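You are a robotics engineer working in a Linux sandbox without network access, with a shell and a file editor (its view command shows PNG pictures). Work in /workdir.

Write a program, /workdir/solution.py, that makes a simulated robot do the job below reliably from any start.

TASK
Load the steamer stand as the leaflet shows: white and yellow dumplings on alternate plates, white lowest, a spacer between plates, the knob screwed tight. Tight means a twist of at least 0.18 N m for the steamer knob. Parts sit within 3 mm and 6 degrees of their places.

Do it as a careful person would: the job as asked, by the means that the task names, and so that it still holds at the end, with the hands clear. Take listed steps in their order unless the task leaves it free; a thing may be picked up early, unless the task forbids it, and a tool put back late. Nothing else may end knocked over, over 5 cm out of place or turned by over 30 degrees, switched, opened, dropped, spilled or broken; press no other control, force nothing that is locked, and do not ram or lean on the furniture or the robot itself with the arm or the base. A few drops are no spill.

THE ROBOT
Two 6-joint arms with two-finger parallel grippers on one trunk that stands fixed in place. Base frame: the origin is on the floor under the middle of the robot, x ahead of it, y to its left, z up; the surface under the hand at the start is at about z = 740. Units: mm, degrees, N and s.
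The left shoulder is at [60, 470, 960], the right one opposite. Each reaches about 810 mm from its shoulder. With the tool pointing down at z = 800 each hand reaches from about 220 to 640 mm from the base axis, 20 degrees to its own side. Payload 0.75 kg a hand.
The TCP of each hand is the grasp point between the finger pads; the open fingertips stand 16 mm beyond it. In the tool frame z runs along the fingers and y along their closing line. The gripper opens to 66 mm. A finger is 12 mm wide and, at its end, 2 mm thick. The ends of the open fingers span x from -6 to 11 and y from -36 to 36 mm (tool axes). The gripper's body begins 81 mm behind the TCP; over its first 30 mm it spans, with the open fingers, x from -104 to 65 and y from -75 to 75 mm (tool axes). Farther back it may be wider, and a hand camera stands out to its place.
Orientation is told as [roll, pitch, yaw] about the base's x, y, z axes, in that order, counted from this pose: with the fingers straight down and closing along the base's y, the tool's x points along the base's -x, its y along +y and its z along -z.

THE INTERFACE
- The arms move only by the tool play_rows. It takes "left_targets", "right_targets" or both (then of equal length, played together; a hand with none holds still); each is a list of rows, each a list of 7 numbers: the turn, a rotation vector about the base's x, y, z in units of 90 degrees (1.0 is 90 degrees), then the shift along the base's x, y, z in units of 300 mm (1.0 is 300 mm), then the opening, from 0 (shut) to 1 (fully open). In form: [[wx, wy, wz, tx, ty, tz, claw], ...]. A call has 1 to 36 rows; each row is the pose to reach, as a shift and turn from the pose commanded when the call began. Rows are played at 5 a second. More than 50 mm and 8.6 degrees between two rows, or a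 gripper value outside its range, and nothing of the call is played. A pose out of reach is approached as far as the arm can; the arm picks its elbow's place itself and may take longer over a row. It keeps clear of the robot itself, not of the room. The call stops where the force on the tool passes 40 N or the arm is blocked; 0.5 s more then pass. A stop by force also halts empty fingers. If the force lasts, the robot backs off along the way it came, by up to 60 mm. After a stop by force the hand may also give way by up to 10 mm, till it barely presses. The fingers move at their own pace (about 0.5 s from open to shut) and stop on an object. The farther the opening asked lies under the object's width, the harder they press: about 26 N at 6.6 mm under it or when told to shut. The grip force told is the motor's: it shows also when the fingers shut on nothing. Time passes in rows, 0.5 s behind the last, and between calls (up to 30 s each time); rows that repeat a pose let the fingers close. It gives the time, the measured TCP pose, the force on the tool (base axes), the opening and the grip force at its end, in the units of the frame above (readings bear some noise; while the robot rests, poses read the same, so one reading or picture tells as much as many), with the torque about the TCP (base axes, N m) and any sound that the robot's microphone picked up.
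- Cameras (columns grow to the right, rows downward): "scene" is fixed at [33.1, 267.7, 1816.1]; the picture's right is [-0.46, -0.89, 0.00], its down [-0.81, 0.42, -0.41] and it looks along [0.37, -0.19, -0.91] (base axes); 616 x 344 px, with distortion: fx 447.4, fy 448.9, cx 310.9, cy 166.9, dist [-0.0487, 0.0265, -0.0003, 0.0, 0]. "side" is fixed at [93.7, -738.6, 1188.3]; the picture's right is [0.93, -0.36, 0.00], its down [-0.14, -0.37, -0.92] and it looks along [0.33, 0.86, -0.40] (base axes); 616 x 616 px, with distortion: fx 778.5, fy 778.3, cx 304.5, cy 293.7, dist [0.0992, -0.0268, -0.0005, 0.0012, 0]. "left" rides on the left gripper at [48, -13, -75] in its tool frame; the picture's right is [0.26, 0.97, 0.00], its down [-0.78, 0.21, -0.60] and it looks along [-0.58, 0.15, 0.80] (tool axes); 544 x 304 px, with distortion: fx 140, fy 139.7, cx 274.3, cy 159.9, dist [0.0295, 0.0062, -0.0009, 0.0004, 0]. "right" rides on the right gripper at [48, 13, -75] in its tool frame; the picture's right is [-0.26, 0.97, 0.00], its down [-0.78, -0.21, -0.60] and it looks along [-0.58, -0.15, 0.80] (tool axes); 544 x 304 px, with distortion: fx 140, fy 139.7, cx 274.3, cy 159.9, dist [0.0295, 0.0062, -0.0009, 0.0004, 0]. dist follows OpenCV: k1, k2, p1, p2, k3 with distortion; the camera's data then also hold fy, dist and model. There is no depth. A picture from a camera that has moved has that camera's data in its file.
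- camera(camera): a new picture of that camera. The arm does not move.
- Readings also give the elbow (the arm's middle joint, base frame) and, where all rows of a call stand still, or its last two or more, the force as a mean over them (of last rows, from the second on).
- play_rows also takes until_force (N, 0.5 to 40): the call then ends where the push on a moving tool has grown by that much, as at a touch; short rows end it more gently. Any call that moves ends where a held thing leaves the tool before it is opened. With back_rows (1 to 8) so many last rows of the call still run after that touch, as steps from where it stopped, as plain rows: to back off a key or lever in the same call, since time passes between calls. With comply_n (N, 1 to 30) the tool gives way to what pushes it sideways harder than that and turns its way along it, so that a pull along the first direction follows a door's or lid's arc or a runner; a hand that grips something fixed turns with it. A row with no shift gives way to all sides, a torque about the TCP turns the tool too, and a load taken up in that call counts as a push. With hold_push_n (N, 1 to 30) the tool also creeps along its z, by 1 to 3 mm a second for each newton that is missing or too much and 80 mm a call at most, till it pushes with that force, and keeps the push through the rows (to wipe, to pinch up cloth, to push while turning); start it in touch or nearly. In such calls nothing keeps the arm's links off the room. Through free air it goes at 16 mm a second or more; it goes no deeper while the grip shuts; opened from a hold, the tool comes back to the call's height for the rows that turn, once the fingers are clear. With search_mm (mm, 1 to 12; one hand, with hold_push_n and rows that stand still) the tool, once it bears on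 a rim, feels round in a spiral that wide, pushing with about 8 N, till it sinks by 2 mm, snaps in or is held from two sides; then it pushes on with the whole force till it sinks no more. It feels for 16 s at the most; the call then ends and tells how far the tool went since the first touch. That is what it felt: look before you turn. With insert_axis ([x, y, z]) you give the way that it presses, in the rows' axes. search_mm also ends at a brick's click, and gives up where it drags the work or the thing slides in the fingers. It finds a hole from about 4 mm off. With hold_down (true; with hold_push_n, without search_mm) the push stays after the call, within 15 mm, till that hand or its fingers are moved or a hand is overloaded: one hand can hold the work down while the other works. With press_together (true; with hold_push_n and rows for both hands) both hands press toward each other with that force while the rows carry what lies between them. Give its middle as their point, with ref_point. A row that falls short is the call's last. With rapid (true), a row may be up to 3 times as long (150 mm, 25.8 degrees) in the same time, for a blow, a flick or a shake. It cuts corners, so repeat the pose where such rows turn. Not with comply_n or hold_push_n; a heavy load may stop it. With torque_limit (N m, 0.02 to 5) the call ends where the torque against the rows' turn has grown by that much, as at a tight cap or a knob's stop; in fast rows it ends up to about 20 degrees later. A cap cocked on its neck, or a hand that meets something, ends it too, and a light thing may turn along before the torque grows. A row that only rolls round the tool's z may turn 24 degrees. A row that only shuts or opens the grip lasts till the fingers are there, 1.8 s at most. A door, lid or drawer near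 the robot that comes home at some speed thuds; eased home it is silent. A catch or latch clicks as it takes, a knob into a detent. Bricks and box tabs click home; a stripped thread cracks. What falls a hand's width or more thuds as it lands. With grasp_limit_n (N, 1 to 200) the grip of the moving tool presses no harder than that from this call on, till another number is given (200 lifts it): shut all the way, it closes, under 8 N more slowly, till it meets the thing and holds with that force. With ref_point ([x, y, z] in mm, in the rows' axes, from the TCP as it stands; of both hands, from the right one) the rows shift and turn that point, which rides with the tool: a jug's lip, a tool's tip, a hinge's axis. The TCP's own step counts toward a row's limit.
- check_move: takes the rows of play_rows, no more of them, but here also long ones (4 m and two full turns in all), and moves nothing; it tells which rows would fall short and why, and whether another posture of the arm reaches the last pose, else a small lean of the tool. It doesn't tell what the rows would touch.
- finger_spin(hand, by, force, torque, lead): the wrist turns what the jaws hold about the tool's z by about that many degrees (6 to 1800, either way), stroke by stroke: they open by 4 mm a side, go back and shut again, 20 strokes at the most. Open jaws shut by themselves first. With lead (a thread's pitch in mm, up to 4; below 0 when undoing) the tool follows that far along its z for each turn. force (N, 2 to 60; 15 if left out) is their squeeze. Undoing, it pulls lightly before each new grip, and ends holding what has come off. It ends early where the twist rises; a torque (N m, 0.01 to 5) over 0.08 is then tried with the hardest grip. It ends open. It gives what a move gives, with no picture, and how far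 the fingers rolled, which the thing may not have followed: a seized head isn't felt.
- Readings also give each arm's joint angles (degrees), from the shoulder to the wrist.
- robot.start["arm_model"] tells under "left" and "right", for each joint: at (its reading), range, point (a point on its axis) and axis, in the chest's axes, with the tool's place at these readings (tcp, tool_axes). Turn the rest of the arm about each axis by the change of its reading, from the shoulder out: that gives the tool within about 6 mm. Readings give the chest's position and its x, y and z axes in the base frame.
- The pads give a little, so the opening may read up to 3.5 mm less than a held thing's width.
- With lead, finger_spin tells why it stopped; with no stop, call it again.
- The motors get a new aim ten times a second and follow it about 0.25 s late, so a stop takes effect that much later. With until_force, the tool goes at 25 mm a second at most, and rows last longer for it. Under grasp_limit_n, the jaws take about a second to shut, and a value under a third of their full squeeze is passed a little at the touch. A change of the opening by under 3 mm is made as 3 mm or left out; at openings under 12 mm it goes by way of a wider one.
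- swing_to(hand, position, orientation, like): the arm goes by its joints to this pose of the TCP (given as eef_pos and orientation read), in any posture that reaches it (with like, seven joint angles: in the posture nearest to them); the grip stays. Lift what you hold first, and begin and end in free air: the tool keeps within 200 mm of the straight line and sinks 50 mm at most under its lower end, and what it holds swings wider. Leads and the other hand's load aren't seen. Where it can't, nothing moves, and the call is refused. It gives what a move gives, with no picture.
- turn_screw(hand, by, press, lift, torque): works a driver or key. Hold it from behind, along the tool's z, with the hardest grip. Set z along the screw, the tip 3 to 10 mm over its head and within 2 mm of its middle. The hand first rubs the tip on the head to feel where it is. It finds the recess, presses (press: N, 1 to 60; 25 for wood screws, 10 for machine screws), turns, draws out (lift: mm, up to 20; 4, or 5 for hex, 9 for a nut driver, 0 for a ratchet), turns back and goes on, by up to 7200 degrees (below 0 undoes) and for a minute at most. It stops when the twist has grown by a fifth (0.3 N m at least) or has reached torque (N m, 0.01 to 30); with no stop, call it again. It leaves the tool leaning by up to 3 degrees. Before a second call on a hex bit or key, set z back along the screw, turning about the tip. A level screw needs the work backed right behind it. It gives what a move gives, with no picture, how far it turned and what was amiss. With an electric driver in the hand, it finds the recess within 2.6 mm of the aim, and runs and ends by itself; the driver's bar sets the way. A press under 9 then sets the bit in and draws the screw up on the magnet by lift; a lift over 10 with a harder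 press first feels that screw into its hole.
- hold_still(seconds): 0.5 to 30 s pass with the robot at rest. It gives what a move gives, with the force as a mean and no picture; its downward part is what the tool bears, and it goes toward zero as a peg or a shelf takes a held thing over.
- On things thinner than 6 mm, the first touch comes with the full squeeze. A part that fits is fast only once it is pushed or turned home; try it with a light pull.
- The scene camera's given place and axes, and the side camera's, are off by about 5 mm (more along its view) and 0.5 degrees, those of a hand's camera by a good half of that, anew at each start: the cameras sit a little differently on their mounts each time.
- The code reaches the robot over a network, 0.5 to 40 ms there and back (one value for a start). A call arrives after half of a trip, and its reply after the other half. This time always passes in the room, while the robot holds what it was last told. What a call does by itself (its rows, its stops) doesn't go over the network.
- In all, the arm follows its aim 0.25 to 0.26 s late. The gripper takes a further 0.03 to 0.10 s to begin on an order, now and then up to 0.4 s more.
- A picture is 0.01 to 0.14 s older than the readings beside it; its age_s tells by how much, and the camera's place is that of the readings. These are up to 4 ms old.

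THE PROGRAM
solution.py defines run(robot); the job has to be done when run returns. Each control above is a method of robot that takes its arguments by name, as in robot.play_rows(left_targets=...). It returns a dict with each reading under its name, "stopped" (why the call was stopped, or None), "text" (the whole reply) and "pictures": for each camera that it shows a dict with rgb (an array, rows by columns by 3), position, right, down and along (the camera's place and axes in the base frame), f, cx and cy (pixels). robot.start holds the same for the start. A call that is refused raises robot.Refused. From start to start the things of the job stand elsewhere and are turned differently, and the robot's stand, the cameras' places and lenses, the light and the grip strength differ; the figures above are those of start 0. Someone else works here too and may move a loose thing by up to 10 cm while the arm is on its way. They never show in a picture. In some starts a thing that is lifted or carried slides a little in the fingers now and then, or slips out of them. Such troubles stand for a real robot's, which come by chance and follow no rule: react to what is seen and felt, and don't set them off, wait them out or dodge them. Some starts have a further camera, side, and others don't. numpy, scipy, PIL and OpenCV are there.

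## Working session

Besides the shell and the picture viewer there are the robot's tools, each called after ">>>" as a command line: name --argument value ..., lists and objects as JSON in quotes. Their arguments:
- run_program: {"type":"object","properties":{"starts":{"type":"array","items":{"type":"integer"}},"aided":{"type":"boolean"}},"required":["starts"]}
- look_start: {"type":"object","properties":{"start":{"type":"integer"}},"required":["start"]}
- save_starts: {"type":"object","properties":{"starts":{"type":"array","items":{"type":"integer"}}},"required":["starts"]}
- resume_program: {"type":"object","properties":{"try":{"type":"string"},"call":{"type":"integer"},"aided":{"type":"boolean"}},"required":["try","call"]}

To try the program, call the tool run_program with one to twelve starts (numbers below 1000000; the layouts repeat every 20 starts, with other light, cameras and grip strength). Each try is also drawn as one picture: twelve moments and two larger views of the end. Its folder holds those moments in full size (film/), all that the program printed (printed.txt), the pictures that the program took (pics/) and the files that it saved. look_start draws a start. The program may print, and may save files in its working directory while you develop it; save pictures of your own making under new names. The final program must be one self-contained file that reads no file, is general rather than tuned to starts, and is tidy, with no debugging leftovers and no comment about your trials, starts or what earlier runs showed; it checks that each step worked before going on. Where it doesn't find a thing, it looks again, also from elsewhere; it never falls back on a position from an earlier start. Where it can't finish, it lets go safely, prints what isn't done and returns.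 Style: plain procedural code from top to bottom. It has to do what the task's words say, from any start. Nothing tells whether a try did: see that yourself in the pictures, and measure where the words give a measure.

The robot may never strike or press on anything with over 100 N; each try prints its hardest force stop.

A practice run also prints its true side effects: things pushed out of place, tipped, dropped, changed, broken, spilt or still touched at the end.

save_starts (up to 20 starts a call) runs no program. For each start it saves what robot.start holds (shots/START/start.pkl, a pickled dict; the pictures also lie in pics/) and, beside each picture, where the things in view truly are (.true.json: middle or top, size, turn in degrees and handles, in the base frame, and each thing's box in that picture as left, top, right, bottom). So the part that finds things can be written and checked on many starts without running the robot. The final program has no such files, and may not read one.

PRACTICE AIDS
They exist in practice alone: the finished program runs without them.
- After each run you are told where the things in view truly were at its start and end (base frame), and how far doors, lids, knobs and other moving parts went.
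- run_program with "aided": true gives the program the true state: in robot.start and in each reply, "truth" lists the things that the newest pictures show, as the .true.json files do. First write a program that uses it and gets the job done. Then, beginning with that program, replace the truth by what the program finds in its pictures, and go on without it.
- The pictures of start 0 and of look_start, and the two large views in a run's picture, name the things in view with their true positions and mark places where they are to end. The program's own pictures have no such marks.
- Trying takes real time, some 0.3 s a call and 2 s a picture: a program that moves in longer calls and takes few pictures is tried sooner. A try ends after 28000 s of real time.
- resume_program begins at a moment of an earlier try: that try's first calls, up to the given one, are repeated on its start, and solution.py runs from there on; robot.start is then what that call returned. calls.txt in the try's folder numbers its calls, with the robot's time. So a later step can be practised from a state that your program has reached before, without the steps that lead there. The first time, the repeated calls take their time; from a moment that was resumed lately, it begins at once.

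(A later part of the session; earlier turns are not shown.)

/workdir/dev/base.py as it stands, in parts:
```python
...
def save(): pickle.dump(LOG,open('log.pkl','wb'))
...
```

>>> run_program --starts '[83,88,89,91,92,93,94,96,100,106,110,177]'

```text
start 83: the program ran to its end; ended at 1800 s after 1136 calls; force stops 0; side effects: none; picture: runs/039_start83/film.png
truly, at the start (base frame, mm): steamer stand middle [459.0, 15.0, 826.0], turned -108.0 degrees; steamer plate middle [298.0, 212.0, 754.0], turned -95.0 degrees; white dumpling middle [381.0, -208.0, 759.0], turned 30.0 degrees; white dumpling middle [386.0, -268.0, 759.0], turned 56.0 degrees; white dumpling middle [390.0, -325.0, 759.0], turned -46.0 degrees; brass spacer middle [267.0, 94.0, 750.0], turned -78.0 degrees; steamer plate middle [498.0, 225.0, 754.0], turned -65.0 degrees; yellow dumpling middle [494.0, -199.0, 759.0], turned 8.0 degrees; yellow dumpling middle [499.0, -255.0, 759.0], turned -152.0 degrees; yellow dumpling middle [505.0, -314.0, 759.0], turned 128.0 degrees; brass spacer middle [305.0, 35.0, 750.0], turned -87.0 degrees; steamer plate middle [308.0, 422.0, 754.0], turned -37.0 degrees; white dumpling middle [438.0, -204.0, 759.0], turned -117.0 degrees; white dumpling middle [442.0, -260.0, 759.0], turned 18.0 degrees; white dumpling middle [446.0, -318.0, 759.0], turned 57.0 degrees; brass spacer middle [262.0, 25.0, 750.0], turned -99.0 degrees
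truly, at the end (base frame, mm): steamer stand middle [418.0, -68.0, 826.0], turned -121.0 degrees; steamer plate middle [418.0, -68.0, 889.0], turned -7.0 degrees; white dumpling middle [456.0, -53.0, 768.0], turned -10.0 degrees; white dumpling middle [458.0, -53.0, 852.0], turned -144.0 degrees; white dumpling middle [411.0, -110.0, 852.0], turned -129.0 degrees; brass spacer middle [418.0, -68.0, 872.0], turned -99.0 degrees; steamer plate middle [418.0, -68.0, 805.0], turned -127.0 degrees; yellow dumpling middle [423.0, -25.0, 810.0], turned -22.0 degrees; yellow dumpling middle [378.0, -86.0, 810.0], turned -131.0 degrees; yellow dumpling middle [452.0, -95.0, 894.0], turned 177.0 degrees; brass spacer middle [418.0, -68.0, 830.0], turned -101.0 degrees; steamer plate middle [418.0, -68.0, 847.0], turned 172.0 degrees; white dumpling middle [384.0, -43.0, 768.0], turned -87.0 degrees; white dumpling middle [411.0, -110.0, 768.0], turned -26.0 degrees; white dumpling middle [385.0, -43.0, 852.0], turned 134.0 degrees; brass spacer middle [418.0, -68.0, 788.0], turned -50.0 degrees
Mishap: the spacer slipped out of the fingers.
Mishap: the white dumpling is not where it should be.
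Mishap: the white dumpling is not where it should be.
Mishap: the white dumpling is not where it seemed to be.
Mishap: the spacer is not where it should be.
Mishap: the dumpling does not stay in the middle of its well.
Mishap: the white dumpling is not where it should be.
The steamer is loaded and its knob is tight.

start 88: the program ran to its end; ended at 1264 s after 906 calls; force stops 0; side effects: none; picture: runs/039_start88/film.png
truly, at the start (base frame, mm): steamer stand middle [524.0, -31.0, 826.0], turned -75.0 degrees; steamer plate middle [416.0, 175.0, 754.0], turned -90.0 degrees; white dumpling middle [503.0, -198.0, 759.0], turned 6.0 degrees; white dumpling middle [483.0, -254.0, 759.0], turned 32.0 degrees; white dumpling middle [462.0, -307.0, 759.0], turned -71.0 degrees; brass spacer middle [328.0, -49.0, 750.0], turned -83.0 degrees; steamer plate middle [598.0, 175.0, 754.0], turned -65.0 degrees; yellow dumpling middle [610.0, -235.0, 759.0], turned -17.0 degrees; yellow dumpling middle [591.0, -289.0, 759.0], turned -176.0 degrees; yellow dumpling middle [572.0, -345.0, 759.0], turned 104.0 degrees; brass spacer middle [416.0, -67.0, 750.0], turned -79.0 degrees; steamer plate middle [414.0, 360.0, 754.0], turned -36.0 degrees; white dumpling middle [556.0, -217.0, 759.0], turned -141.0 degrees; white dumpling middle [537.0, -270.0, 759.0], turned -7.0 degrees; white dumpling middle [517.0, -324.0, 759.0], turned 33.0 degrees; brass spacer middle [398.0, 30.0, 750.0], turned 103.0 degrees
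truly, at the end (base frame, mm): steamer stand middle [424.0, -85.0, 826.0], turned -76.0 degrees; steamer plate middle [424.0, -85.0, 763.0], turned -148.0 degrees; white dumpling middle [445.0, -121.0, 768.0], turned 9.0 degrees; white dumpling middle [444.0, -45.0, 768.0], turned 30.0 degrees; white dumpling middle [444.0, -122.0, 852.0], turned -114.0 degrees; brass spacer middle [424.0, -85.0, 830.0], turned -110.0 degrees; steamer plate middle [424.0, -85.0, 889.0], turned -90.0 degrees; yellow dumpling middle [466.0, -83.0, 810.0], turned 24.0 degrees; yellow dumpling middle [402.0, -48.0, 810.0], turned -139.0 degrees; yellow dumpling middle [404.0, -123.0, 810.0], turned 132.0 degrees; brass spacer middle [424.0, -85.0, 872.0], turned -79.0 degrees; steamer plate middle [424.0, -85.0, 805.0], turned -87.0 degrees; white dumpling middle [382.0, -86.0, 768.0], turned -131.0 degrees; white dumpling middle [444.0, -48.0, 852.0], turned -7.0 degrees; white dumpling middle [380.0, -86.0, 852.0], turned 65.0 degrees; brass spacer middle [424.0, -85.0, 788.0], turned 70.0 degrees
Mishap: the white dumpling is not where it should be.
The steamer is loaded and its knob is tight.

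start 89: the program ran to its end; ended at 1387 s after 897 calls; force stops 0; side effects: none; picture: runs/039_start89/film.png
truly, at the start (base frame, mm): steamer stand middle [419.0, -40.0, 826.0], turned -98.0 degrees; steamer plate middle [308.0, 171.0, 754.0], turned -93.0 degrees; white dumpling middle [363.0, -259.0, 759.0], turned 14.0 degrees; white dumpling middle [352.0, -317.0, 759.0], turned 40.0 degrees; white dumpling middle [340.0, -373.0, 759.0], turned -62.0 degrees; brass spacer middle [245.0, 16.0, 750.0], turned -65.0 degrees; steamer plate middle [498.0, 175.0, 754.0], turned -65.0 degrees; yellow dumpling middle [475.0, -279.0, 759.0], turned -8.0 degrees; yellow dumpling middle [464.0, -335.0, 759.0], turned -167.0 degrees; yellow dumpling middle [454.0, -393.0, 759.0], turned 112.0 degrees; brass spacer middle [311.0, -23.0, 750.0], turned -105.0 degrees; steamer plate middle [316.0, 355.0, 754.0], turned -37.0 degrees; white dumpling middle [419.0, -270.0, 759.0], turned -132.0 degrees; white dumpling middle [408.0, -325.0, 759.0], turned 2.0 degrees; white dumpling middle [397.0, -381.0, 759.0], turned 42.0 degrees; brass spacer middle [340.0, -149.0, 750.0], turned 95.0 degrees
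truly, at the end (base frame, mm): steamer stand middle [449.0, -109.0, 826.0], turned -106.0 degrees; steamer plate middle [449.0, -109.0, 805.0], turned -157.0 degrees; white dumpling middle [433.0, -70.0, 768.0], turned 74.0 degrees; white dumpling middle [491.0, -114.0, 852.0], turned 119.0 degrees; white dumpling middle [423.0, -142.0, 852.0], turned 5.0 degrees; brass spacer middle [449.0, -109.0, 872.0], turned -102.0 degrees; steamer plate middle [449.0, -109.0, 889.0], turned -39.0 degrees; yellow dumpling middle [475.0, -75.0, 810.0], turned -10.0 degrees; yellow dumpling middle [406.0, -105.0, 810.0], turned -125.0 degrees; yellow dumpling middle [464.0, -149.0, 894.0], turned -160.0 degrees; brass spacer middle [449.0, -109.0, 830.0], turned -135.0 degrees; steamer plate middle [449.0, -109.0, 763.0], turned 22.0 degrees; white dumpling middle [492.0, -115.0, 768.0], turned -134.0 degrees; white dumpling middle [423.0, -144.0, 768.0], turned 56.0 degrees; white dumpling middle [433.0, -69.0, 852.0], turned 130.0 degrees; brass spacer middle [449.0, -109.0, 788.0], turned 151.0 degrees
Mishap: the knob is not where it should be.
Mishap: the spacer slipped out of the fingers.
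The steamer is loaded and its knob is tight.

start 91: the program ran to its end; ended at 1098 s after 774 calls; force stops 0; side effects: none; picture: runs/039_start91/film.png
truly, at the start (base frame, mm): steamer stand middle [503.0, -145.0, 826.0], turned -86.0 degrees; steamer plate middle [366.0, 75.0, 754.0], turned -90.0 degrees; white dumpling middle [343.0, -408.0, 759.0], turned 48.0 degrees; white dumpling middle [366.0, -463.0, 759.0], turned 74.0 degrees; white dumpling middle [387.0, -516.0, 759.0], turned -28.0 degrees; brass spacer middle [301.0, -42.0, 750.0], turned -150.0 degrees; steamer plate middle [593.0, 59.0, 754.0], turned -82.0 degrees; yellow dumpling middle [447.0, -364.0, 759.0], turned 26.0 degrees; yellow dumpling middle [469.0, -416.0, 759.0], turned -134.0 degrees; yellow dumpling middle [493.0, -470.0, 759.0], turned 146.0 degrees; brass spacer middle [428.0, -34.0, 750.0], turned -73.0 degrees; steamer plate middle [362.0, 267.0, 754.0], turned -40.0 degrees; white dumpling middle [395.0, -386.0, 759.0], turned -99.0 degrees; white dumpling middle [416.0, -439.0, 759.0], turned 36.0 degrees; white dumpling middle [438.0, -492.0, 759.0], turned 75.0 degrees; brass spacer middle [330.0, -170.0, 750.0], turned -3.0 degrees
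truly, at the end (base frame, mm): steamer stand middle [436.0, -107.0, 826.0], turned -92.0 degrees; steamer plate middle [437.0, -107.0, 763.0], turned -136.0 degrees; white dumpling middle [466.0, -138.0, 768.0], turned -12.0 degrees; white dumpling middle [448.0, -67.0, 852.0], turned 9.0 degrees; white dumpling middle [394.0, -119.0, 852.0], turned 71.0 degrees; brass spacer middle [437.0, -108.0, 830.0], turned -176.0 degrees; steamer plate middle [437.0, -108.0, 889.0], turned -75.0 degrees; yellow dumpling middle [406.0, -77.0, 810.0], turned 100.0 degrees; yellow dumpling middle [477.0, -98.0, 894.0], turned -54.0 degrees; yellow dumpling middle [426.0, -148.0, 894.0], turned -154.0 degrees; brass spacer middle [437.0, -108.0, 872.0], turned -87.0 degrees; steamer plate middle [436.0, -107.0, 847.0], turned -136.0 degrees; white dumpling middle [447.0, -65.0, 768.0], turned -40.0 degrees; white dumpling middle [394.0, -119.0, 768.0], turned 107.0 degrees; white dumpling middle [466.0, -139.0, 852.0], turned -7.0 degrees; brass spacer middle [437.0, -107.0, 788.0], turned -32.0 degrees
The steamer is loaded and its knob is tight.

start 92: the program ran to its end; ended at 1105 s after 740 calls; force stops 0; side effects: none; picture: runs/039_start92/film.png
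truly, at the start (base frame, mm): steamer stand middle [472.0, 29.0, 826.0], turned -101.0 degrees; steamer plate middle [366.0, 225.0, 754.0], turned -90.0 degrees; white dumpling middle [384.0, -237.0, 759.0], turned 54.0 degrees; white dumpling middle [413.0, -289.0, 759.0], turned 80.0 degrees; white dumpling middle [438.0, -340.0, 759.0], turned -23.0 degrees; brass spacer middle [294.0, 20.0, 750.0], turned -74.0 degrees; steamer plate middle [548.0, 225.0, 754.0], turned -65.0 degrees; yellow dumpling middle [483.0, -183.0, 759.0], turned 31.0 degrees; yellow dumpling middle [511.0, -232.0, 759.0], turned -128.0 degrees; yellow dumpling middle [539.0, -284.0, 759.0], turned 152.0 degrees; brass spacer middle [319.0, 100.0, 750.0], turned 70.0 degrees; steamer plate middle [366.0, 436.0, 754.0], turned -41.0 degrees; white dumpling middle [434.0, -210.0, 759.0], turned -93.0 degrees; white dumpling middle [461.0, -260.0, 759.0], turned 41.0 degrees; white dumpling middle [488.0, -311.0, 759.0], turned 81.0 degrees; brass spacer middle [361.0, 50.0, 750.0], turned -103.0 degrees
truly, at the end (base frame, mm): steamer stand middle [397.0, -62.0, 826.0], turned -104.0 degrees; steamer plate middle [396.0, -62.0, 847.0], turned 170.0 degrees; white dumpling middle [362.0, -33.0, 768.0], turned 104.0 degrees; white dumpling middle [434.0, -47.0, 852.0], turned 158.0 degrees; white dumpling middle [388.0, -104.0, 852.0], turned 57.0 degrees; brass spacer middle [396.0, -62.0, 830.0], turned -106.0 degrees; steamer plate middle [396.0, -62.0, 805.0], turned -131.0 degrees; yellow dumpling middle [403.0, -21.0, 810.0], turned -90.0 degrees; yellow dumpling middle [353.0, -76.0, 810.0], turned -107.0 degrees; yellow dumpling middle [426.0, -90.0, 894.0], turned -179.0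 degrees; brass spacer middle [396.0, -62.0, 872.0], turned 121.0 degrees; steamer plate middle [396.0, -62.0, 763.0], turned 170.0 degrees; white dumpling middle [435.0, -46.0, 768.0], turned -84.0 degrees; white dumpling middle [387.0, -104.0, 768.0], turned 41.0 degrees; white dumpling middle [363.0, -36.0, 852.0], turned 140.0 degrees; brass spacer middle [396.0, -62.0, 788.0], turned -63.0 degrees
The steamer is loaded and its knob is tight.

start 93: the program ran to its end; ended at 1258 s after 874 calls; force stops 0; side effects: none; picture: runs/039_start93/film.png
truly, at the start (base frame, mm): steamer stand middle [530.0, -54.0, 826.0], turned 43.0 degrees; steamer plate middle [407.0, 166.0, 754.0], turned -84.0 degrees; white dumpling middle [430.0, -237.0, 759.0], turned 13.0 degrees; white dumpling middle [418.0, -296.0, 759.0], turned 39.0 degrees; white dumpling middle [405.0, -351.0, 759.0], turned -63.0 degrees; brass spacer middle [341.0, 41.0, 750.0], turned -58.0 degrees; steamer plate middle [622.0, 159.0, 754.0], turned -65.0 degrees; yellow dumpling middle [541.0, -260.0, 759.0], turned -9.0 degrees; yellow dumpling middle [530.0, -316.0, 759.0], turned -168.0 degrees; yellow dumpling middle [518.0, -374.0, 759.0], turned 111.0 degrees; brass spacer middle [408.0, -14.0, 750.0], turned -70.0 degrees; steamer plate middle [405.0, 355.0, 754.0], turned -40.0 degrees; white dumpling middle [486.0, -250.0, 759.0], turned -133.0 degrees; white dumpling middle [474.0, -305.0, 759.0], turned 1.0 degrees; white dumpling middle [461.0, -361.0, 759.0], turned 41.0 degrees; brass spacer middle [338.0, -53.0, 750.0], turned -92.0 degrees
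truly, at the end (base frame, mm): steamer stand middle [445.0, -105.0, 826.0], turned 46.0 degrees; steamer plate middle [444.0, -105.0, 763.0], turned -137.0 degrees; white dumpling middle [457.0, -65.0, 768.0], turned 32.0 degrees; white dumpling middle [400.0, -114.0, 768.0], turned 85.0 degrees; white dumpling middle [403.0, -115.0, 852.0], turned 3.0 degrees; brass spacer middle [444.0, -105.0, 872.0], turned -74.0 degrees; steamer plate middle [444.0, -105.0, 889.0], turned -79.0 degrees; yellow dumpling middle [484.0, -95.0, 810.0], turned 22.0 degrees; yellow dumpling middle [416.0, -75.0, 810.0], turned -125.0 degrees; yellow dumpling middle [418.0, -72.0, 894.0], turned 173.0 degrees; brass spacer middle [444.0, -105.0, 830.0], turned -95.0 degrees; steamer plate middle [444.0, -105.0, 805.0], turned 43.0 degrees; white dumpling middle [472.0, -136.0, 768.0], turned -134.0 degrees; white dumpling middle [458.0, -66.0, 852.0], turned -49.0 degrees; white dumpling middle [471.0, -137.0, 852.0], turned -39.0 degrees; brass spacer middle [444.0, -105.0, 788.0], turned -73.0 degrees
Mishap: the plate sits too badly in the fingers.
The steamer is loaded and its knob is tight.

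start 94: the program ran to its end; ended at 1104 s after 764 calls; force stops 0; side effects: none; picture: runs/039_start94/film.png
truly, at the start (base frame, mm): steamer stand middle [426.0, -49.0, 826.0], turned -60.0 degrees; steamer plate middle [306.0, 169.0, 754.0], turned -94.0 degrees; white dumpling middle [407.0, -224.0, 759.0], turned -1.0 degrees; white dumpling middle [381.0, -277.0, 759.0], turned 25.0 degrees; white dumpling middle [355.0, -328.0, 759.0], turned -77.0 degrees; brass spacer middle [264.0, 55.0, 750.0], turned -80.0 degrees; steamer plate middle [513.0, 164.0, 754.0], turned -70.0 degrees; yellow dumpling middle [509.0, -273.0, 759.0], turned -23.0 degrees; yellow dumpling middle [485.0, -324.0, 759.0], turned 178.0 degrees; yellow dumpling middle [460.0, -377.0, 759.0], turned 97.0 degrees; brass spacer middle [305.0, 55.0, 750.0], turned -103.0 degrees; steamer plate middle [310.0, 384.0, 754.0], turned -40.0 degrees; white dumpling middle [458.0, -249.0, 759.0], turned -147.0 degrees; white dumpling middle [433.0, -299.0, 759.0], turned -13.0 degrees; white dumpling middle [408.0, -351.0, 759.0], turned 27.0 degrees; brass spacer middle [249.0, -22.0, 750.0], turned -67.0 degrees
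truly, at the end (base frame, mm): steamer stand middle [414.0, -82.0, 826.0], turned -58.0 degrees; steamer plate middle [414.0, -82.0, 805.0], turned -15.0 degrees; white dumpling middle [454.0, -71.0, 768.0], turned 126.0 degrees; white dumpling middle [402.0, -125.0, 768.0], turned 5.0 degrees; white dumpling middle [383.0, -53.0, 852.0], turned 6.0 degrees; brass spacer middle [414.0, -82.0, 872.0], turned -101.0 degrees; steamer plate middle [414.0, -82.0, 889.0], turned -134.0 degrees; yellow dumpling middle [425.0, -41.0, 810.0], turned -23.0 degrees; yellow dumpling middle [443.0, -112.0, 810.0], turned 176.0 degrees; yellow dumpling middle [446.0, -111.0, 894.0], turned 158.0 degrees; brass spacer middle [414.0, -82.0, 788.0], turned -95.0 degrees; steamer plate middle [414.0, -82.0, 847.0], turned 165.0 degrees; white dumpling middle [383.0, -53.0, 768.0], turned -98.0 degrees; white dumpling middle [456.0, -70.0, 852.0], turned 42.0 degrees; white dumpling middle [403.0, -123.0, 852.0], turned -11.0 degrees; brass spacer middle [414.0, -82.0, 830.0], turned -133.0 degrees
The steamer is loaded and its knob is tight.

start 96: the program ran to its end; ended at 1112 s after 760 calls; force stops 0; side effects: none; picture: runs/039_start96/film.png
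truly, at the start (base frame, mm): steamer stand middle [419.0, 24.0, 826.0], turned -93.0 degrees; steamer plate middle [266.0, 225.0, 754.0], turned -90.0 degrees; white dumpling middle [309.0, -120.0, 759.0], turned 23.0 degrees; white dumpling middle [307.0, -180.0, 759.0], turned 49.0 degrees; white dumpling middle [303.0, -236.0, 759.0], turned -53.0 degrees; brass spacer middle [265.0, 65.0, 750.0], turned 23.0 degrees; steamer plate middle [454.0, 226.0, 754.0], turned -71.0 degrees; yellow dumpling middle [422.0, -124.0, 759.0], turned 1.0 degrees; yellow dumpling middle [420.0, -181.0, 759.0], turned -159.0 degrees; yellow dumpling middle [419.0, -240.0, 759.0], turned 121.0 degrees; brass spacer middle [316.0, 69.0, 750.0], turned -115.0 degrees; steamer plate middle [266.0, 405.0, 754.0], turned -40.0 degrees; white dumpling middle [366.0, -123.0, 759.0], turned -124.0 degrees; white dumpling middle [363.0, -179.0, 759.0], turned 11.0 degrees; white dumpling middle [360.0, -236.0, 759.0], turned 50.0 degrees; brass spacer middle [222.0, -9.0, 750.0], turned -61.0 degrees
truly, at the end (base frame, mm): steamer stand middle [376.0, 43.0, 826.0], turned -94.0 degrees; steamer plate middle [376.0, 43.0, 805.0], turned -5.0 degrees; white dumpling middle [341.0, 68.0, 768.0], turned 111.0 degrees; white dumpling middle [414.0, 61.0, 852.0], turned 140.0 degrees; white dumpling middle [371.0, 1.0, 852.0], turned 20.0 degrees; brass spacer middle [375.0, 43.0, 830.0], turned -1.0 degrees; steamer plate middle [376.0, 43.0, 763.0], turned -65.0 degrees; yellow dumpling middle [410.0, 19.0, 810.0], turned -24.0 degrees; yellow dumpling middle [336.0, 25.0, 810.0], turned -111.0 degrees; yellow dumpling middle [409.0, 21.0, 894.0], turned -102.0 degrees; brass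 spacer middle [376.0, 43.0, 788.0], turned -86.0 degrees; steamer plate middle [375.0, 43.0, 847.0], turned 175.0 degrees; white dumpling middle [415.0, 62.0, 768.0], turned -154.0 degrees; white dumpling middle [371.0, 0.0, 768.0], turned 58.0 degrees; white dumpling middle [340.0, 68.0, 852.0], turned 132.0 degrees; brass spacer middle [375.0, 43.0, 872.0], turned -146.0 degrees
The steamer is loaded and its knob is tight.

start 100: the program ran to its end; ended at 1007 s after 664 calls; force stops 0; side effects: none; picture: runs/039_start100/film.png
truly, at the start (base frame, mm): steamer stand middle [384.0, 64.0, 826.0], turned -95.0 degrees; steamer plate middle [266.0, 275.0, 754.0], turned -90.0 degrees; white dumpling middle [351.0, -130.0, 759.0], turned 5.0 degrees; white dumpling middle [330.0, -186.0, 759.0], turned 31.0 degrees; white dumpling middle [308.0, -239.0, 759.0], turned -72.0 degrees; brass spacer middle [286.0, 122.0, 750.0], turned -115.0 degrees; steamer plate middle [457.0, 266.0, 754.0], turned -60.0 degrees; yellow dumpling middle [457.0, -170.0, 759.0], turned -18.0 degrees; yellow dumpling middle [437.0, -223.0, 759.0], turned -177.0 degrees; yellow dumpling middle [417.0, -279.0, 759.0], turned 103.0 degrees; brass spacer middle [272.0, 78.0, 750.0], turned -75.0 degrees; steamer plate middle [258.0, 474.0, 754.0], turned -40.0 degrees; white dumpling middle [404.0, -151.0, 759.0], turned -142.0 degrees; white dumpling middle [383.0, -203.0, 759.0], turned -8.0 degrees; white dumpling middle [363.0, -257.0, 759.0], turned 32.0 degrees; brass spacer middle [308.0, -52.0, 750.0], turned -90.0 degrees
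truly, at the end (base frame, mm): steamer stand middle [382.0, 48.0, 826.0], turned -95.0 degrees; steamer plate middle [383.0, 48.0, 805.0], turned 177.0 degrees; white dumpling middle [386.0, 88.0, 768.0], turned -26.0 degrees; white dumpling middle [345.0, 26.0, 768.0], turned -9.0 degrees; white dumpling middle [417.0, 25.0, 852.0], turned -133.0 degrees; brass spacer middle [383.0, 48.0, 788.0], turned -95.0 degrees; steamer plate middle [383.0, 48.0, 763.0], turned -122.0 degrees; yellow dumpling middle [421.0, 68.0, 810.0], turned 3.0 degrees; yellow dumpling middle [346.0, 70.0, 810.0], turned -108.0 degrees; yellow dumpling middle [348.0, 70.0, 894.0], turned -169.0 degrees; brass spacer middle [383.0, 48.0, 872.0], turned -142.0 degrees; steamer plate middle [383.0, 48.0, 847.0], turned 117.0 degrees; white dumpling middle [419.0, 24.0, 768.0], turned -164.0 degrees; white dumpling middle [384.0, 91.0, 852.0], turned -59.0 degrees; white dumpling middle [346.0, 28.0, 852.0], turned -19.0 degrees; brass spacer middle [383.0, 48.0, 830.0], turned -133.0 degrees
Mishap: the spacer is not where it should be.
The steamer is loaded and its knob is tight.

start 106: the program ran to its end; ended at 1211 s after 860 calls; force stops 0; side effects: none; picture: runs/039_start106/film.png
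truly, at the start (base frame, mm): steamer stand middle [546.0, -39.0, 826.0], turned -70.0 degrees; steamer plate middle [416.0, 175.0, 754.0], turned -90.0 degrees; white dumpling middle [446.0, -287.0, 759.0], turned 51.0 degrees; white dumpling middle [472.0, -341.0, 759.0], turned 77.0 degrees; white dumpling middle [495.0, -393.0, 759.0], turned -25.0 degrees; brass spacer middle [333.0, 16.0, 750.0], turned -99.0 degrees; steamer plate middle [598.0, 175.0, 754.0], turned -65.0 degrees; yellow dumpling middle [548.0, -238.0, 759.0], turned 29.0 degrees; yellow dumpling middle [572.0, -289.0, 759.0], turned -131.0 degrees; yellow dumpling middle [599.0, -341.0, 759.0], turned 149.0 degrees; brass spacer middle [431.0, -49.0, 750.0], turned -63.0 degrees; steamer plate middle [411.0, 383.0, 754.0], turned -44.0 degrees; white dumpling middle [497.0, -263.0, 759.0], turned -96.0 degrees; white dumpling middle [521.0, -314.0, 759.0], turned 39.0 degrees; white dumpling middle [546.0, -366.0, 759.0], turned 78.0 degrees; brass spacer middle [396.0, 35.0, 750.0], turned -111.0 degrees
truly, at the end (base frame, mm): steamer stand middle [436.0, -100.0, 826.0], turned -70.0 degrees; steamer plate middle [435.0, -100.0, 805.0], turned -79.0 degrees; white dumpling middle [464.0, -131.0, 768.0], turned 38.0 degrees; white dumpling middle [449.0, -60.0, 852.0], turned 17.0 degrees; white dumpling middle [394.0, -110.0, 852.0], turned 16.0 degrees; brass spacer middle [435.0, -100.0, 788.0], turned -86.0 degrees; steamer plate middle [436.0, -100.0, 889.0], turned -78.0 degrees; yellow dumpling middle [477.0, -93.0, 810.0], turned 69.0 degrees; yellow dumpling middle [421.0, -142.0, 810.0], turned -112.0 degrees; yellow dumpling middle [407.0, -68.0, 894.0], turned 179.0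 degrees; brass spacer middle [435.0, -100.0, 872.0], turned -11.0 degrees; steamer plate middle [435.0, -100.0, 763.0], turned -138.0 degrees; white dumpling middle [450.0, -60.0, 768.0], turned -96.0 degrees; white dumpling middle [392.0, -109.0, 768.0], turned 69.0 degrees; white dumpling middle [464.0, -133.0, 852.0], turned 117.0 degrees; brass spacer middle [435.0, -100.0, 830.0], turned -129.0 degrees
The steamer is loaded and its knob is tight.

start 110: the program ran to its end; ended at 1449 s after 989 calls; force stops 0; side effects: none; picture: runs/039_start110/film.png
truly, at the start (base frame, mm): steamer stand middle [572.0, 57.0, 826.0], turned -89.0 degrees; steamer plate middle [416.0, 275.0, 754.0], turned -90.0 degrees; white dumpling middle [498.0, -119.0, 759.0], turned 15.0 degrees; white dumpling middle [487.0, -178.0, 759.0], turned 41.0 degrees; white dumpling middle [475.0, -234.0, 759.0], turned -61.0 degrees; brass spacer middle [339.0, 162.0, 750.0], turned -101.0 degrees; steamer plate middle [605.0, 241.0, 754.0], turned -66.0 degrees; yellow dumpling middle [609.0, -140.0, 759.0], turned -7.0 degrees; yellow dumpling middle [599.0, -196.0, 759.0], turned -167.0 degrees; yellow dumpling middle [589.0, -254.0, 759.0], turned 113.0 degrees; brass spacer middle [441.0, 122.0, 750.0], turned -91.0 degrees; steamer plate middle [413.0, 476.0, 754.0], turned -38.0 degrees; white dumpling middle [553.0, -130.0, 759.0], turned -132.0 degrees; white dumpling middle [542.0, -186.0, 759.0], turned 2.0 degrees; white dumpling middle [532.0, -242.0, 759.0], turned 42.0 degrees; brass spacer middle [368.0, 96.0, 750.0], turned -101.0 degrees
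truly, at the end (base frame, mm): steamer stand middle [379.0, -50.0, 826.0], turned -90.0 degrees; steamer plate middle [379.0, -51.0, 763.0], turned 173.0 degrees; white dumpling middle [416.0, -33.0, 768.0], turned 56.0 degrees; white dumpling middle [345.0, -25.0, 768.0], turned 71.0 degrees; white dumpling middle [374.0, -94.0, 768.0], turned -25.0 degrees; brass spacer middle [379.0, -51.0, 872.0], turned 177.0 degrees; steamer plate middle [379.0, -50.0, 805.0], turned -127.0 degrees; yellow dumpling middle [383.0, -9.0, 810.0], turned -31.0 degrees; yellow dumpling middle [413.0, -75.0, 810.0], turned -119.0 degrees; yellow dumpling middle [339.0, -68.0, 810.0], turned 123.0 degrees; brass spacer middle [379.0, -50.0, 830.0], turned -136.0 degrees; steamer plate middle [379.0, -51.0, 847.0], turned 173.0 degrees; white dumpling middle [419.0, -35.0, 852.0], turned -115.0 degrees; white dumpling middle [345.0, -24.0, 852.0], turned -117.0 degrees; white dumpling middle [373.0, -93.0, 852.0], turned 75.0 degrees; brass spacer middle [379.0, -51.0, 788.0], turned -161.0 degrees
Mishap: the white dumpling slipped out of the fingers.
Mishap: the white dumpling is not where it should be.
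The steamer is loaded and its knob is tight.

start 177: the program ran to its end; ended at 1364 s after 919 calls; force stops 0; side effects: none; picture: runs/039_start177/film.png
truly, at the start (base frame, mm): steamer stand middle [566.0, -9.0, 826.0], turned -89.0 degrees; steamer plate middle [416.0, 175.0, 754.0], turned -90.0 degrees; white dumpling middle [478.0, -149.0, 759.0], turned 27.0 degrees; white dumpling middle [480.0, -209.0, 759.0], turned 53.0 degrees; white dumpling middle [481.0, -265.0, 759.0], turned -49.0 degrees; brass spacer middle [462.0, -64.0, 750.0], turned -65.0 degrees; steamer plate middle [594.0, 171.0, 754.0], turned -70.0 degrees; yellow dumpling middle [591.0, -144.0, 759.0], turned 5.0 degrees; yellow dumpling middle [593.0, -201.0, 759.0], turned -155.0 degrees; yellow dumpling middle [596.0, -260.0, 759.0], turned 125.0 degrees; brass spacer middle [359.0, 19.0, 750.0], turned -61.0 degrees; steamer plate middle [416.0, 355.0, 754.0], turned -40.0 degrees; white dumpling middle [535.0, -147.0, 759.0], turned -119.0 degrees; white dumpling middle [536.0, -204.0, 759.0], turned 15.0 degrees; white dumpling middle [538.0, -261.0, 759.0], turned 55.0 degrees; brass spacer middle [452.0, 25.0, 750.0], turned -125.0 degrees
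truly, at the end (base frame, mm): steamer stand middle [396.0, -49.0, 826.0], turned -93.0 degrees; steamer plate middle [396.0, -48.0, 763.0], turned -145.0 degrees; white dumpling middle [419.0, -83.0, 768.0], turned 29.0 degrees; white dumpling middle [414.0, -8.0, 768.0], turned 47.0 degrees; white dumpling middle [418.0, -86.0, 852.0], turned -35.0 degrees; brass spacer middle [396.0, -48.0, 788.0], turned -134.0 degrees; steamer plate middle [396.0, -49.0, 847.0], turned -146.0 degrees; yellow dumpling middle [438.0, -45.0, 810.0], turned 51.0 degrees; yellow dumpling middle [373.0, -12.0, 810.0], turned -141.0 degrees; yellow dumpling middle [372.0, -14.0, 894.0], turned 161.0 degrees; brass spacer middle [396.0, -49.0, 872.0], turned -49.0 degrees; steamer plate middle [396.0, -48.0, 805.0], turned 155.0 degrees; white dumpling middle [354.0, -51.0, 768.0], turned -110.0 degrees; white dumpling middle [415.0, -10.0, 852.0], turned 39.0 degrees; white dumpling middle [353.0, -52.0, 852.0], turned 82.0 degrees; brass spacer middle [395.0, -48.0, 830.0], turned -126.0 degrees
Mishap: a plate is not in sight.
Mishap: the plate is not where it should be.
The steamer is loaded and its knob is tight.
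```

```bash
cd /workdir && cat > dev/chk039.py <<'E'
import numpy as np
R={
83:([(418,-68,889,-7),(418,-68,805,-127),(418,-68,847,172)],[(456,-53,768),(458,-53,852),(411,-110,852),(423,-25,810),(378,-86,810),(452,-95,894),(384,-43,768),(411,-110,768),(385,-43,852)]),
88:([(424,-85,763,-148),(424,-85,889,-90),(424,-85,805,-87)],[(445,-121,768),(444,-45,768),(444,-122,852),(466,-83,810),(402,-48,810),(404,-123,810),(382,-86,768),(444,-48,852),(380,-86,852)]),
89:([(449,-109,805,-157),(449,-109,889,-39),(449,-109,763,22)],[(433,-70,768),(491,-114,852),(423,-142,852),(475,-75,810),(406,-105,810),(464,-149,894),(492,-115,768),(423,-144,768),(433,-69,852)]),
91:([(437,-107,763,-136),(437,-108,889,-75),(436,-107,847,-136)],[(466,-138,768),(448,-67,852),(394,-119,852),(406,-77,810),(477,-98,894),(426,-148,894),(447,-65,768),(394,-119,768),(466,-139,852)]),
92:([(396,-62,847,170),(396,-62,805,-131),(396,-62,763,170)],[(362,-33,768),(434,-47,852),(388,-104,852),(403,-21,810),(353,-76,810),(426,-90,894),(435,-46,768),(387,-104,768),(363,-36,852)]),
93:([(444,-105,763,-137),(444,-105,889,-79),(444,-105,805,43)],[(457,-65,768),(400,-114,768),(403,-115,852),(484,-95,810),(416,-75,810),(418,-72,894),(472,-136,768),(458,-66,852),(471,-137,852)]),
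94:([(414,-82,805,-15),(414,-82,889,-134),(414,-82,847,165)],[(454,-71,768),(402,-125,768),(383,-53,852),(425,-41,810),(443,-112,810),(446,-111,894),(383,-53,768),(456,-70,852),(403,-123,852)]),
96:([(376,43,805,-5),(376,43,763,-65),(375,43,847,175)],[(341,68,768),(414,61,852),(371,1,852),(410,19,810),(336,25,810),(409,21,894),(415,62,768),(371,0,768),(340,68,852)]),
100:([(383,48,805,177),(383,48,763,-122),(383,48,847,117)],[(386,88,768),(345,26,768),(417,25,852),(421,68,810),(346,70,810),(348,70,894),(419,24,768),(384,91,852),(346,28,852)]),
106:([(435,-100,805,-79),(436,-100,889,-78),(435,-100,763,-138)],[(464,-131,768),(449,-60,852),(394,-110,852),(477,-93,810),(421,-142,810),(407,-68,894),(450,-60,768),(392,-109,768),(464,-133,852)]),
110:([(379,-51,763,173),(379,-50,805,-127),(379,-51,847,173)],[(416,-33,768),(345,-25,768),(374,-94,768),(383,-9,810),(413,-75,810),(339,-68,810),(419,-35,852),(345,-24,852),(373,-93,852)]),
177:([(396,-48,763,-145),(396,-49,847,-146),(396,-48,805,155)],[(419,-83,768),(414,-8,768),(418,-86,852),(438,-45,810),(373,-12,810),(372,-14,894),(354,-51,768),(415,-10,852),(353,-52,852)]),
}
allr=[]
for s,(P,D) in R.items():
    lv={round((p[2]-763)/42):p for p in P}
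    yaws=[((p[3]-60*l+60)%120) for l,p in lv.items()]
    y0=yaws[0]; dev=[(y-y0+60)%120-60 for y in yaws]
    out=[]
    for d in D:
        l=round((d[2]-768)/42)
        if l in lv: c=np.array(lv[l][:2],float); yaw=lv[l][3]; m=''
        else: c=np.mean([p[:2] for p in P],0); yaw=y0+np.mean(dev)-60+60*l; m='*'
        a=np.radians(yaw+90+120*np.arange(3)); W=c+43*np.c_[np.cos(a),np.sin(a)]
        e=np.array(d[:2])-W; k=np.linalg.norm(e,axis=1).argmin()
        rad=e[k]@[np.cos(a[k]),np.sin(a[k])]; tan=e[k]@[-np.sin(a[k]),np.cos(a[k])]
        out.append("%.1f%s"%(np.linalg.norm(e[k]),m)); allr.append((l,rad,tan,*e[k],m==''))
    print(s,'stagger',dev,' '.join(out))
A=np.array(allr)
for l in range(4): print(l,A[A[:,0]==l][:,1:5].mean(0).round(2),A[A[:,0]==l][:,1:5].std(0).round(2))
E
python dev/chk039.py; ls runs/039_start83 runs/039_start83/film; tail -12 runs/039_start83/calls.txt | cut -c1-250
```

```text
83 stagger [0, 0, -1] 2.3* 1.1 1.2 0.4 1.3 1.2 1.1* 1.6* 1.7
88 stagger [0, -2, 1] 1.8 2.0 2.6* 1.0 1.7 0.6 1.1 0.9* 1.0*
89 stagger [0, -2, -1] 0.9 1.1* 1.0* 0.4 1.3 0.4 0.4 1.2 0.2*
91 stagger [0, 1, 0] 0.9 1.3 1.6 0.7* 1.9 1.5 2.0 2.0 1.1
92 stagger [0, -1, 0] 1.7 2.4 0.6 1.7 2.3 2.8* 1.9 1.6 1.6
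93 stagger [0, -2, 0] 1.2 2.2 1.3* 1.9 2.0 2.3 1.4 2.2* 2.0*
94 stagger [0, 1, 0] 1.5* 1.8* 1.5 0.6 1.5 1.4 1.3* 1.0 0.6
96 stagger [0, 0, 0] 0.4 0.2 0.9 1.4 1.0 3.3* 0.8 1.3 0.4
100 stagger [0, 1, 0] 3.3 1.8 2.1 0.6 1.7 1.7* 1.3 1.3 1.4
106 stagger [0, 1, 1] 1.0 0.8* 1.5* 1.2 1.3 0.2 1.9 0.9 0.9*
110 stagger [0, 0, 0] 2.8 0.4 0.4 2.1 0.9 1.3 0.9 1.2 1.0
177 stagger [0, -1, 0] 1.7 1.0 2.5 1.1 1.8 1.1* 1.1 0.4 0.1
0 [-0.19 -0.09 -0.53 -0.11] [1.14 1.1  1.04 1.08]
1 [-0.29  0.06 -0.48 -0.36] [1.01 0.89 0.92 0.84]
2 [-0.44 -0.16 -0.28 -0.31] [0.77 1.02 0.96 0.88]
3 [-1.06 -0.29 -0.19  0.1 ] [1.04 1.05 1.39 1.19]
runs/039_start83:
calls.txt
film
film.png
pics
printed.txt
solution.py

runs/039_start83/film:
00_0s.png
01_45s.png
02_149s.png
03_207s.png
04_287s.png
05_394s.png
06_622s.png
07_884s.png
08_1090s.png
09_1273s.png
10_1573s.png
11_1800s.png
1125 1785.8 s play_rows
1126 1785.8 s camera
1127 1787.0 s play_rows
1128 1788.2 s play_rows
1129 1789.3 s play_rows
1130 1790.4 s play_rows
1131 1791.4 s play_rows
1132 1792.3 s play_rows
1133 1793.5 s play_rows
1134 1794.6 s play_rows
1135 1796.1 s play_rows
1136 1799.7 s play_rows
```

```bash
cd /workdir && python - <<'E'
from PIL import Image, ImageDraw
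S=[83,88,89,91,92,93,94,96,100,106,110,177]
W=Image.new('RGB',(3*560,4*315))
for i,s in enumerate(S):
    im=Image.open(f'runs/039_start{s}/film.png').convert('RGB')
    c=im.crop((0,620,640,980)).resize((560,315))
    ImageDraw.Draw(c).text((5,5),str(s),fill=(255,0,0))
    W.paste(c,((i%3)*560,(i//3)*315))
    print(im.size,end=' ')
W.save('v/end039.png')
E
```

```text
(1280, 1000) (1280, 1000) (1280, 1000) (1280, 1000) (1280, 1000) (1280, 1000) (1280, 1000) (1280, 1000) (1280, 1000) (1280, 1000) (1280, 1000) (1280, 1000) 
```

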